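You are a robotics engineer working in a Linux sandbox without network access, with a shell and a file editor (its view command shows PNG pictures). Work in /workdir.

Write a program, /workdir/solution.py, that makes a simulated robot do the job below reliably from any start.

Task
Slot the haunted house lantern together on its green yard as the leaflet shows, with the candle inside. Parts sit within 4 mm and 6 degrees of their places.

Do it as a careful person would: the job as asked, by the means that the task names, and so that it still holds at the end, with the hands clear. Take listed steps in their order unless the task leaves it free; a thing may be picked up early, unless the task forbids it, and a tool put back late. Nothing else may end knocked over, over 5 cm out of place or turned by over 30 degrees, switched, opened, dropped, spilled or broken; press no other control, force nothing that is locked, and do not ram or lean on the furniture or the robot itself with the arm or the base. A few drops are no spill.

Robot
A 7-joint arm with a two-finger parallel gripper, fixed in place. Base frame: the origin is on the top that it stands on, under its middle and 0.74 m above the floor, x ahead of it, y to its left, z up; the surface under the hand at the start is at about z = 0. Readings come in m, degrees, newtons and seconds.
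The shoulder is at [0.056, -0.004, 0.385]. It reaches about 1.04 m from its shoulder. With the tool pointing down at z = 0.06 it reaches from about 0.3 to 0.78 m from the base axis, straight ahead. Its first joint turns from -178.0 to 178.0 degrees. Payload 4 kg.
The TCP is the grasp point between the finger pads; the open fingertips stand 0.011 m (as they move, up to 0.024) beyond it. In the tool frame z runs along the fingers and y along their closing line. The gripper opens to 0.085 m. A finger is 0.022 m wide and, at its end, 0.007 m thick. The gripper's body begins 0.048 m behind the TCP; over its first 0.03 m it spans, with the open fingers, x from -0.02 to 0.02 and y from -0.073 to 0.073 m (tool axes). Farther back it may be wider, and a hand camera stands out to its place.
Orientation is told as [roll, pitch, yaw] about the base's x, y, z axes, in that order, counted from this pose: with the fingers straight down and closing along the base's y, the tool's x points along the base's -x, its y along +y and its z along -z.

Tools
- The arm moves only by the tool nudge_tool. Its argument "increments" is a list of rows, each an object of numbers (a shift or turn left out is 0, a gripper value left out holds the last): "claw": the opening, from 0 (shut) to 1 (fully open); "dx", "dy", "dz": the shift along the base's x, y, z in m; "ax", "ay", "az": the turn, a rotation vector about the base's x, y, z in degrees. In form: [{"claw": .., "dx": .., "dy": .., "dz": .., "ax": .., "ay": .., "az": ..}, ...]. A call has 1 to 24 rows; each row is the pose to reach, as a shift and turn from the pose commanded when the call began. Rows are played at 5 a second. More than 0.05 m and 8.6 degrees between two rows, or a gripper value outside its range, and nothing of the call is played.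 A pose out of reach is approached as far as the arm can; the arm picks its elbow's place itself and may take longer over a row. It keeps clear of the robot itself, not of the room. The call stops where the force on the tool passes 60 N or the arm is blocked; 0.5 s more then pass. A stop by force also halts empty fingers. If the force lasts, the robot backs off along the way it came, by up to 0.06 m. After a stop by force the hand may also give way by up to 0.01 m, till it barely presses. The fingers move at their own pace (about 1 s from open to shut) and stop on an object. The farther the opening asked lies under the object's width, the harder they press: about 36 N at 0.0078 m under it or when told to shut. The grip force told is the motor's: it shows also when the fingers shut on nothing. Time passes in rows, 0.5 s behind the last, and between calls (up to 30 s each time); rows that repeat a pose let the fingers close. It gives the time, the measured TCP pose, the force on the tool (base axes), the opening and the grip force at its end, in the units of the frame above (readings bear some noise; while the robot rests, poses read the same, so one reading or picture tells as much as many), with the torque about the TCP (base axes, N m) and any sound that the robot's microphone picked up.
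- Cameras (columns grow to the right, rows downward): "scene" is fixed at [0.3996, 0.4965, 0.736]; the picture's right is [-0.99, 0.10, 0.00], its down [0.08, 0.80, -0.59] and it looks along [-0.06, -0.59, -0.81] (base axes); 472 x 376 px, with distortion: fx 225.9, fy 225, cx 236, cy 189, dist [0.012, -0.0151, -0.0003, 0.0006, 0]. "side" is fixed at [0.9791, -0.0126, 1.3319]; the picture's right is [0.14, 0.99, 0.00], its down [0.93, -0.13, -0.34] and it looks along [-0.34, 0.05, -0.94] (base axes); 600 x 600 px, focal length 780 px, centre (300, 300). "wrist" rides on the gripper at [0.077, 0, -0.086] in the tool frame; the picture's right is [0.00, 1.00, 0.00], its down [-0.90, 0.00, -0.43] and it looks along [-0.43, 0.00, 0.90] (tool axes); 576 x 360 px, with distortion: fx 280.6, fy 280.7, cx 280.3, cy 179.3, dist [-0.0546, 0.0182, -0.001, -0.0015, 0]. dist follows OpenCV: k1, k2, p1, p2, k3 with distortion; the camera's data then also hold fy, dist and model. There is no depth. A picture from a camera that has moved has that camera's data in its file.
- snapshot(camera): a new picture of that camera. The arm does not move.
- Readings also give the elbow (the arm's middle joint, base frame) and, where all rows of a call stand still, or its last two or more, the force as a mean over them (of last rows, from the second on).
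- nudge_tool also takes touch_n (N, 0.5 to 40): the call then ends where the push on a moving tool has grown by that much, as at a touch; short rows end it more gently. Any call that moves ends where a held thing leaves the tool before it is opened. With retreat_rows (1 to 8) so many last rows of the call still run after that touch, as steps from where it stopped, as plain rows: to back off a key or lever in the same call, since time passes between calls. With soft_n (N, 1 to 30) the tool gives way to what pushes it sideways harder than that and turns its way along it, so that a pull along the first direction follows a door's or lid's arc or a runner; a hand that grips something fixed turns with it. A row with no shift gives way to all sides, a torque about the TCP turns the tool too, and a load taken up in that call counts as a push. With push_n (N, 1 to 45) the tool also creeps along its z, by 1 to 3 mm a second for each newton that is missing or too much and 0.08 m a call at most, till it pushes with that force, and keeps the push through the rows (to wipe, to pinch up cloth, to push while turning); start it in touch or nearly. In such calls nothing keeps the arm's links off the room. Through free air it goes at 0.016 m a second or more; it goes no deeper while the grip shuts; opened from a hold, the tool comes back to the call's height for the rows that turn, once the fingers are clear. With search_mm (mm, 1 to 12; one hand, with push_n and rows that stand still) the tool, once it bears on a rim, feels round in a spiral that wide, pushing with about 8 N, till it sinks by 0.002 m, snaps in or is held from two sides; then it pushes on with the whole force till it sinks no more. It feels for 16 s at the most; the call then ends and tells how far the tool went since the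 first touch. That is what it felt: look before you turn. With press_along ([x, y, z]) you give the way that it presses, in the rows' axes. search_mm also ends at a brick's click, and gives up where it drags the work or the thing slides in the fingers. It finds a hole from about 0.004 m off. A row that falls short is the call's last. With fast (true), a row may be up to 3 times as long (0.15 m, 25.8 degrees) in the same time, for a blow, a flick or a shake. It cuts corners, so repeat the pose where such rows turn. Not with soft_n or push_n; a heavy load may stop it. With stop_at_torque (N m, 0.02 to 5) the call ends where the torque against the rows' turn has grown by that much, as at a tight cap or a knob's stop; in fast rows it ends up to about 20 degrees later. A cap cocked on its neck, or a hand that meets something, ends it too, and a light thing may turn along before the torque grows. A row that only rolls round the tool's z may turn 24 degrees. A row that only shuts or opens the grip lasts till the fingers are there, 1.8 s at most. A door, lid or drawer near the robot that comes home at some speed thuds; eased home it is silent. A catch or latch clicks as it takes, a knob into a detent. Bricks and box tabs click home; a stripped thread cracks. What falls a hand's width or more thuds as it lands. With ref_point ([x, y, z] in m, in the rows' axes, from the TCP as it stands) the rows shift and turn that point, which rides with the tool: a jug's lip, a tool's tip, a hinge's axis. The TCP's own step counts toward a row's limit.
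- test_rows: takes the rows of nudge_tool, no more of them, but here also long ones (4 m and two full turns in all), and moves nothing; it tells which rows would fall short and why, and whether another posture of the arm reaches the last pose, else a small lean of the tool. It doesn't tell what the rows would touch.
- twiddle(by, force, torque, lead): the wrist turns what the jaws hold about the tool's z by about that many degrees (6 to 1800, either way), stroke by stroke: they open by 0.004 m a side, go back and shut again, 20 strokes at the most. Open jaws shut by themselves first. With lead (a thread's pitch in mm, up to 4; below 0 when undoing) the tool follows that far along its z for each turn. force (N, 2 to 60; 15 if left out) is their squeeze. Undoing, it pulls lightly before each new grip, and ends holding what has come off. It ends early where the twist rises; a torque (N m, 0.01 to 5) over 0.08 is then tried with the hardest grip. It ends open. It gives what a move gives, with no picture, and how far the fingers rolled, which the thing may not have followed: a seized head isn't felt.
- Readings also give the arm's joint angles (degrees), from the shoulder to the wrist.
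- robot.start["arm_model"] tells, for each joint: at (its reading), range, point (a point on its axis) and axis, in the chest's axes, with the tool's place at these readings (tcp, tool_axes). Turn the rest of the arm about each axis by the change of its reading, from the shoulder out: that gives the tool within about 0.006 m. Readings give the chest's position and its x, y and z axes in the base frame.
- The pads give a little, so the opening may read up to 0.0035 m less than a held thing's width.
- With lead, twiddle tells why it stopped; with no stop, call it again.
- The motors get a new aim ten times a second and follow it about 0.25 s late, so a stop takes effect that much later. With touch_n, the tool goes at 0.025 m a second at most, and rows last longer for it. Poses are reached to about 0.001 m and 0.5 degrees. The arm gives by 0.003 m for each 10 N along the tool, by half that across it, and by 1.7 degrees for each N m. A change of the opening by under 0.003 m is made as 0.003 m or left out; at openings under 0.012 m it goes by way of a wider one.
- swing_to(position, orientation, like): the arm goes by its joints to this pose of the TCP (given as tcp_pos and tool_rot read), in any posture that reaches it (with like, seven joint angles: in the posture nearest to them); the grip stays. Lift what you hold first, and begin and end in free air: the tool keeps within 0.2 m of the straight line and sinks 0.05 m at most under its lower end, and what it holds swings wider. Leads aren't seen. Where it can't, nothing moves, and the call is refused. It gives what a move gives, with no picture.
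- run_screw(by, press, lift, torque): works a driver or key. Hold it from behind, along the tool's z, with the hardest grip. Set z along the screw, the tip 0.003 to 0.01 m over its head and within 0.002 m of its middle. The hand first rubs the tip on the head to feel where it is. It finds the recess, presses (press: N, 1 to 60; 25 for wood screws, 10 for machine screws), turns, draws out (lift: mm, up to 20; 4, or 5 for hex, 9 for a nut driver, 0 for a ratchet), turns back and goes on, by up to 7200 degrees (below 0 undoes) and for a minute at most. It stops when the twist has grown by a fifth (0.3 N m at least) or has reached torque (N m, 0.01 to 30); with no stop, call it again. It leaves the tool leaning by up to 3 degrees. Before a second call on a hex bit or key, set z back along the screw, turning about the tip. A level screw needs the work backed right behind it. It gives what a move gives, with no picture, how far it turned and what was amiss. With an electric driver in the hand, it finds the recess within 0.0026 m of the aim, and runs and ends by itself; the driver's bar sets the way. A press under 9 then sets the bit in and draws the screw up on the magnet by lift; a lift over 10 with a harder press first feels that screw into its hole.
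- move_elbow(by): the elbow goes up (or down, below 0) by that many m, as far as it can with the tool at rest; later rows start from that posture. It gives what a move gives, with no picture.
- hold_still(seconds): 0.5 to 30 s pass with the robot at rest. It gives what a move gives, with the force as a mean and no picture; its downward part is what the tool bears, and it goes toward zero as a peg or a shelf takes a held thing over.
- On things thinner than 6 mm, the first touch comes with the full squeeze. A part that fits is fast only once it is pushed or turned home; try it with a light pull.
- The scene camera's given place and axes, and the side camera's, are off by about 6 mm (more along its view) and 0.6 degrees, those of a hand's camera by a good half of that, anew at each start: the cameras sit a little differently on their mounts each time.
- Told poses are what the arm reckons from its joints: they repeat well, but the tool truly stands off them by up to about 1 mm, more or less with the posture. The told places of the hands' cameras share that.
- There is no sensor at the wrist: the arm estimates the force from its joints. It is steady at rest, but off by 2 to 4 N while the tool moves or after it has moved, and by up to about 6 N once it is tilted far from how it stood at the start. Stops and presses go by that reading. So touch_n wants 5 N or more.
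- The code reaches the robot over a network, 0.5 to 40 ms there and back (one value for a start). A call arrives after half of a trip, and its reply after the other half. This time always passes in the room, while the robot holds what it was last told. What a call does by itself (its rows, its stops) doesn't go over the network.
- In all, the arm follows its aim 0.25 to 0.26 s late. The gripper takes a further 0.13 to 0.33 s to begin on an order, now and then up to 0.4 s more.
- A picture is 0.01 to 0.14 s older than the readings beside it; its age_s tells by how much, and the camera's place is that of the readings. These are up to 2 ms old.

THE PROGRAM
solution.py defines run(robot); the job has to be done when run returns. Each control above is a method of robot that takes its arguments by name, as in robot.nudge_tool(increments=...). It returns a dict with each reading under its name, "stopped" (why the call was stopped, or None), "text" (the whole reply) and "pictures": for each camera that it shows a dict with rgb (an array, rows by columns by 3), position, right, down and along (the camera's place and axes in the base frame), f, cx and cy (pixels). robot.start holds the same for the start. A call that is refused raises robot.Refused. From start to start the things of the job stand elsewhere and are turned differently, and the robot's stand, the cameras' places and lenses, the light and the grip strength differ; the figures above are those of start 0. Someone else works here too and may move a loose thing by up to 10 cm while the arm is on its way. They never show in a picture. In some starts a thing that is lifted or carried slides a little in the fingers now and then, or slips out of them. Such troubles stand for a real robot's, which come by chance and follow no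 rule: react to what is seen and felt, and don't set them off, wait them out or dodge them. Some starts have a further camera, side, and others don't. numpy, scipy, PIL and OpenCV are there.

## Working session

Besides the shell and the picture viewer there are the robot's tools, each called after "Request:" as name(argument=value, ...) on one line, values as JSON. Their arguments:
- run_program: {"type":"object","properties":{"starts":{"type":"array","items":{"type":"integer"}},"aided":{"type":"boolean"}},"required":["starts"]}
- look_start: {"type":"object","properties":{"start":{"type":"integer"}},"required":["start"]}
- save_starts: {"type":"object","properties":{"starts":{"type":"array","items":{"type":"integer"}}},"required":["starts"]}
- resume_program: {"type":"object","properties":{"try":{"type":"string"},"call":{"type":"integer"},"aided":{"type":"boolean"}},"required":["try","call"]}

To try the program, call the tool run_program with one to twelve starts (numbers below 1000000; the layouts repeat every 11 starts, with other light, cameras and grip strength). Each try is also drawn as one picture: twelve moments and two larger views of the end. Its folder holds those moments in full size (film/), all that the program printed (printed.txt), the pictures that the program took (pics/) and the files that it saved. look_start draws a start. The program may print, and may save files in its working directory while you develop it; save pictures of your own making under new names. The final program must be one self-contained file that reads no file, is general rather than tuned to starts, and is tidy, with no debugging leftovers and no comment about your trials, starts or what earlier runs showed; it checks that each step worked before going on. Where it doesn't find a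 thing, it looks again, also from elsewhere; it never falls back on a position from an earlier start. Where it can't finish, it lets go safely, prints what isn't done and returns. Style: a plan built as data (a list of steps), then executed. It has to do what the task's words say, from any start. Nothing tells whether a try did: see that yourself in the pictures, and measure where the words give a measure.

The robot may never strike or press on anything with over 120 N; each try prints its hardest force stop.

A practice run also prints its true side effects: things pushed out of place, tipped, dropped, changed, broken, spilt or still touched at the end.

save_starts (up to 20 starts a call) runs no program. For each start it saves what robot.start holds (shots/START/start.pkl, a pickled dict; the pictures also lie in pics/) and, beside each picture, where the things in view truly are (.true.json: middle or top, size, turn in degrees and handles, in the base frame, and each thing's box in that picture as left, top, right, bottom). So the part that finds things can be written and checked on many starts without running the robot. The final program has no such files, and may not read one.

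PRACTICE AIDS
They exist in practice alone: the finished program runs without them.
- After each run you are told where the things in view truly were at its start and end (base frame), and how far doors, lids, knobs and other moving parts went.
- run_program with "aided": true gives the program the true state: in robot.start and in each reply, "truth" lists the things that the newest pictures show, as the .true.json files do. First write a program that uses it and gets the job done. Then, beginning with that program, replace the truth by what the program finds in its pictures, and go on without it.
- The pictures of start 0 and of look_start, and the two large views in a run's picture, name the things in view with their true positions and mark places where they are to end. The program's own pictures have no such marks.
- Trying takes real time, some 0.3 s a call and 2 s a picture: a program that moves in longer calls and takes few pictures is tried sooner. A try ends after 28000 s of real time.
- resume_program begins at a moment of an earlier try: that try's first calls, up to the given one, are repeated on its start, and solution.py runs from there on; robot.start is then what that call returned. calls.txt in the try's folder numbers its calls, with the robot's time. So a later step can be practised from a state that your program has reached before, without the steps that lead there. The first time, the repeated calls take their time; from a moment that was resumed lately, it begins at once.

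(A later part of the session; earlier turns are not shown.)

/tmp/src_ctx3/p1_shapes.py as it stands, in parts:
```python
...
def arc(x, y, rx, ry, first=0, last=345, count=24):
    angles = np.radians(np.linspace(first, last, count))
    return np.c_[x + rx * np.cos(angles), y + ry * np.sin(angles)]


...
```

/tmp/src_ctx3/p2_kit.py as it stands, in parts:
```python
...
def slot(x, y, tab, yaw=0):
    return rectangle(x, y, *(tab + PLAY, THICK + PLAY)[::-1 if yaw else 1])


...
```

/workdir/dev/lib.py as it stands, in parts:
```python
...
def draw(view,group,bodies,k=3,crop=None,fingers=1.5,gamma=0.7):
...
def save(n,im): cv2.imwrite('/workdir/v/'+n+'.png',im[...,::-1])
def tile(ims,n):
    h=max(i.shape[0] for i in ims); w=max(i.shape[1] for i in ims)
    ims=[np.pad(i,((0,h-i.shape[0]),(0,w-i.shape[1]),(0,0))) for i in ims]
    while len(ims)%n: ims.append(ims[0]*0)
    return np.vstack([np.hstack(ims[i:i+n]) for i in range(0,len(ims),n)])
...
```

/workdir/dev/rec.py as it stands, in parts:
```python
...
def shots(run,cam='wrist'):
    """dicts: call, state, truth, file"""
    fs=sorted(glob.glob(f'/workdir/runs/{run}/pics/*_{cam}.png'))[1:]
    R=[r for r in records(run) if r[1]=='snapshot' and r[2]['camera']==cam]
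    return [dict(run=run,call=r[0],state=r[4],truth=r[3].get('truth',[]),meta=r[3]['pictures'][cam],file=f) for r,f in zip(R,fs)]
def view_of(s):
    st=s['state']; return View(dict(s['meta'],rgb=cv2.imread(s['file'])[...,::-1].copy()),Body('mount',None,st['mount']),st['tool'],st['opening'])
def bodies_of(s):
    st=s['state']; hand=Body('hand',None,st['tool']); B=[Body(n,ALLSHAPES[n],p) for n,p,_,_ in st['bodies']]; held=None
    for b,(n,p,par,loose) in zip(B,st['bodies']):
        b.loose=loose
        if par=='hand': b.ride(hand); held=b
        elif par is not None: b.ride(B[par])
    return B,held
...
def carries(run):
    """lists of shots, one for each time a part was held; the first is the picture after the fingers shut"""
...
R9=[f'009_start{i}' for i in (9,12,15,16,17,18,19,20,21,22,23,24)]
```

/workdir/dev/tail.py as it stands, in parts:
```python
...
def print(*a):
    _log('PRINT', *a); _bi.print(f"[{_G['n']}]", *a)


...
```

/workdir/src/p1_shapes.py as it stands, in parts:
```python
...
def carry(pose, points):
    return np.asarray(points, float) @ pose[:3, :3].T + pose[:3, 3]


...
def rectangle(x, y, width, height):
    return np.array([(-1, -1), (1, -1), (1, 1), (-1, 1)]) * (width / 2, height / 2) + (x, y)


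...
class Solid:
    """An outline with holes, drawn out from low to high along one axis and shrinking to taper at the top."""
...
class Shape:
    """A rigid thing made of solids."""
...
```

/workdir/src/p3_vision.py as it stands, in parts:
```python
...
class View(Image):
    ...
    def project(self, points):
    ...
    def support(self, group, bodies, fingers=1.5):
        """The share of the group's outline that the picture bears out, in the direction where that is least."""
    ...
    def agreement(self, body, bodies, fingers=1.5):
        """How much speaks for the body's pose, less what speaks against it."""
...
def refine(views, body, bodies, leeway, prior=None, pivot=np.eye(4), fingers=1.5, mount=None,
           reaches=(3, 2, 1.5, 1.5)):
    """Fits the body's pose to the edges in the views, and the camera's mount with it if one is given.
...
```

View /workdir/v/a.png

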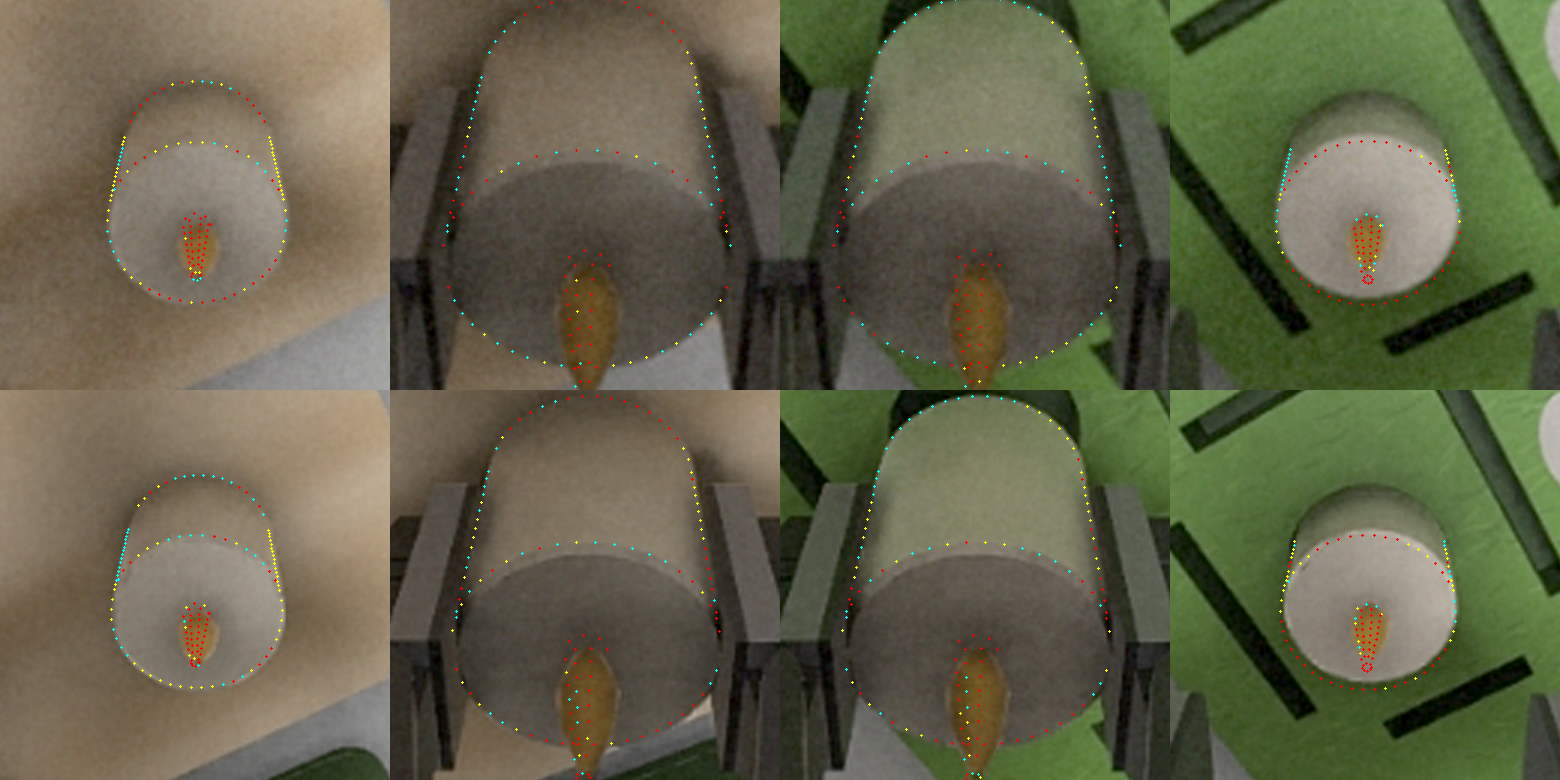

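```bash
cd /workdir && cat > dev/t21.py <<'E'
exec(open('/workdir/dev/rec.py').read())
V=[]
for run in R9[::2]:
    S=shots(run); k=[i for i,s in enumerate(S) if any(b[2]=='hand' for b in s['state']['bodies'])][0]
    for s in (S[k-1],S[k],S[k+1]):
        B,h=bodies_of(s); c=[b for b in B if b.name=='candle'][0]; V.append((view_of(s),c,B,c.pose))
for H in (39,40,41):
  for ch in (1,1.5,2):
    sh=Shape([Solid("cream", arc(0, 0, 18, 18, 0, 352.5, 48), -12, H-12-ch),Solid("cream", arc(0, 0, 18, 18, 0, 352.5, 48), H-12-ch,H-12,taper=(1-ch/18,)*2)])
    out=[]
    for v,c,B,p in V:
        c.shape=sh; c.pose=p; refine([v],c,B,(1,1,0.2,0.05,0.05,0.01),fingers=0.3); out.append((v.agreement(c,B,0.3),v.support([c],B,0.3)))
    print(H,ch,np.mean(out,0))
E
python3 dev/t21.py; cat > dev/t22.py <<'E'
exec(open('/workdir/dev/rec.py').read())
ims=[]
for name,runs in (('fence',('009_start19','009_start20')),('roof',('009_start19','009_start20'))):
  for run in runs:
    c=[c for c in carries(run) if bodies_of(c[0])[1].name==name][-1]
    for s in c[:2]:
        B,h=bodies_of(s); v=view_of(s); x=int(v.project(carry(v.tool,[(0,0,20)]))[0,0]); w=30 if name=='fence' else 130
        ims.append(draw(v,[h],B,k=3 if name=='fence' else 2,fingers=0.3,crop=(x-w,60 if name=='fence' else 0,x+w,300 if name=='fence' else 360),gamma=0.5))
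save('a',tile([tile(ims[:4],4)]+ims[5:6]+ims[7:8],3)[:,:2000])
E
python3 dev/t22.py
```

```text
39 1 [1.93 0.39]
39 1.5 [0.96 0.35]
39 2 [0.76 0.33]
40 1 [4.   0.58]
40 1.5 [2.47 0.42]
40 2 [1.9  0.38]
41 1 [7.35 0.73]
41 1.5 [4.18 0.53]
41 2 [2.76 0.45]
```

View /workdir/v/a.png

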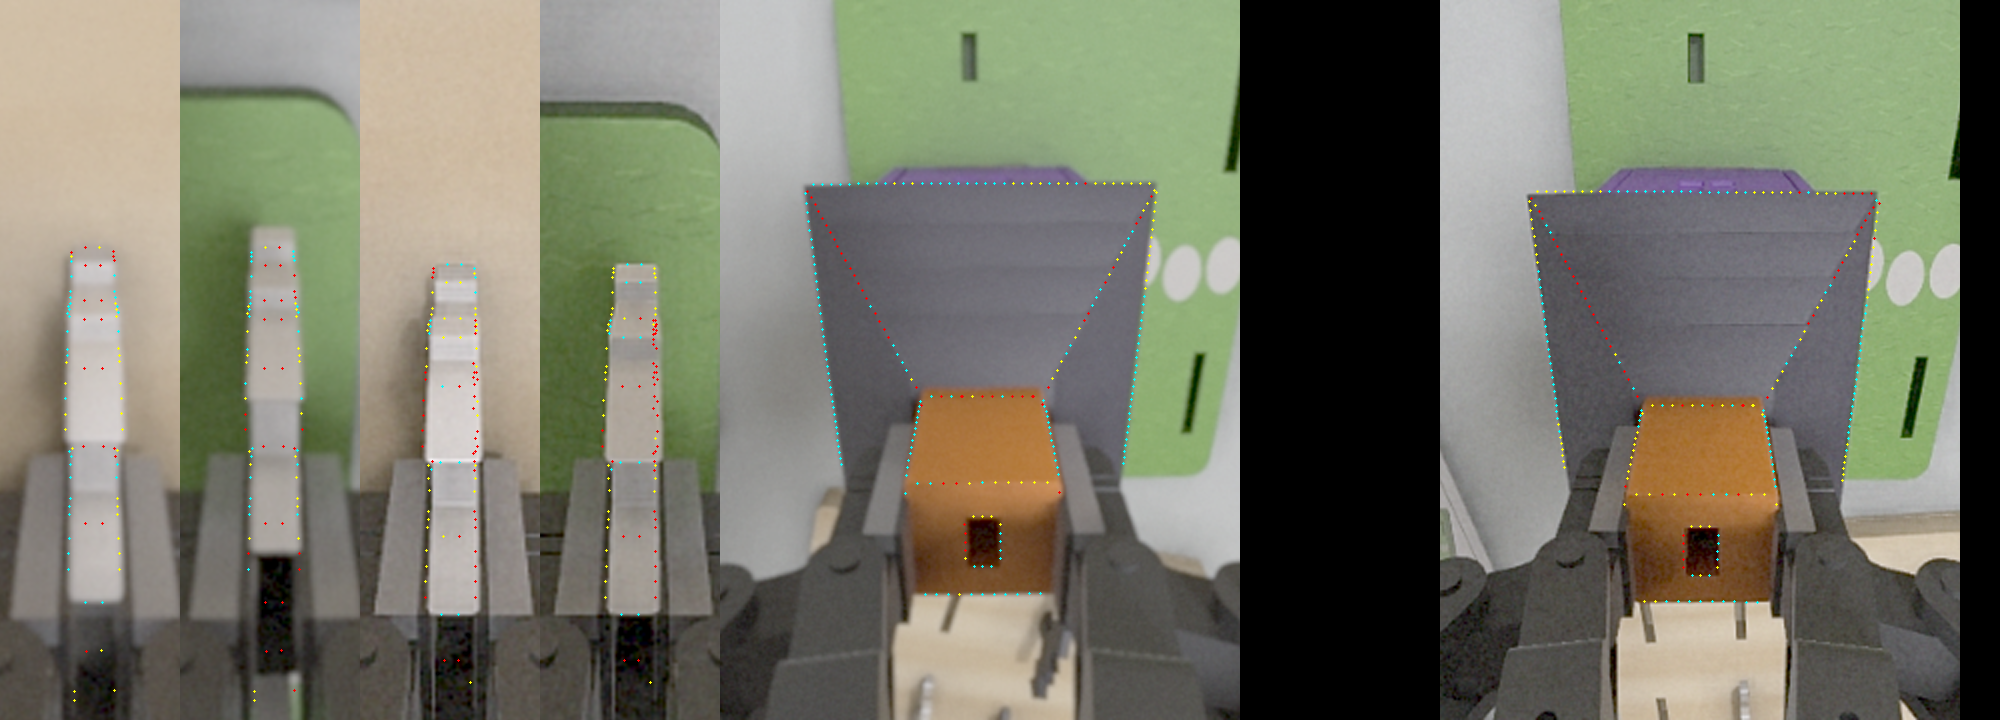

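```bash
cd /workdir && export OMP_NUM_THREADS=1; sed -i 's/for H in (39,40,41)/for H in (41,41.5,42,43)/;s/for ch in (1,1.5,2)/for ch in (0.5,1,1.5,2)/' dev/t21.py && python3 dev/t21.py & cd /workdir; cat > dev/t23.py <<'E'
exec(open('/workdir/dev/rec.py').read())
V=[]
for run in ('009_start9','009_start16','009_start19','009_start20','009_start24'):
    S=shots(run); k=[i for i,s in enumerate(S) if any(b[2]=='hand' and b[0]=='roof' for b in s['state']['bodies'])][0]
    for s in (S[k-1],S[k],S[k+1],S[-1],S[-2]):
        B,h=bodies_of(s); c=[b for b in B if b.name=='roof'][0]; V.append((view_of(s),c,B,c.pose))
def test(h,tx,ty,foot,lip=0,w=112,d=94):
    sh=Shape([Solid("black", rectangle(0, 0, 82, 64), -8, 0),Solid("black", rectangle(0, 0, w, d), lip, h, taper=(tx/w, ty/d)),Solid("orange", rectangle(0, 0, 28, 28), foot, 72, marks=[slot(0, 0, 12)])])
    out=[]
    for v,c,B,p in V:
        c.shape=sh; c.pose=p; refine([v],c,B,(1,1,0.3,0.1,0.1,0.5),fingers=0.3); out.append((v.agreement(c,B,0.3),v.support([c],B,0.3)))
    print(h,tx,ty,foot,lip,w,d,np.mean(out,0),flush=True)
test(40,28,28,40)
for h in (38,36,35,34): test(h,28,28,h)
test(36,28,28,36,1); test(36,28,28,36,0,113,95)
E
python3 dev/t23.py; wait
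```

```text
40 28 28 40 0 112 94 [10.29  0.71]
38 28 28 38 0 112 94 [10.13  0.7 ]
36 28 28 36 0 112 94 [11.21  0.74]
35 28 28 35 0 112 94 [10.71  0.74]
34 28 28 34 0 112 94 [10.16  0.7 ]
36 28 28 36 1 112 94 [9.54 0.75]
36 28 28 36 0 113 95 [7.83 0.73]
41 0.5 [6.89 0.7 ]
41 1 [7.35 0.73]
41 1.5 [4.18 0.53]
41 2 [2.76 0.45]
41.5 0.5 [7.11 0.7 ]
41.5 1 [8.1  0.75]
41.5 1.5 [5.37 0.62]
41.5 2 [3.68 0.5 ]
42 0.5 [7.08 0.68]
42 1 [8.32 0.75]
42 1.5 [6.23 0.64]
42 2 [4.99 0.58]
43 0.5 [5.8 0.6]
43 1 [7.89 0.72]
43 1.5 [6.28 0.63]
43 2 [5.98 0.62]
```

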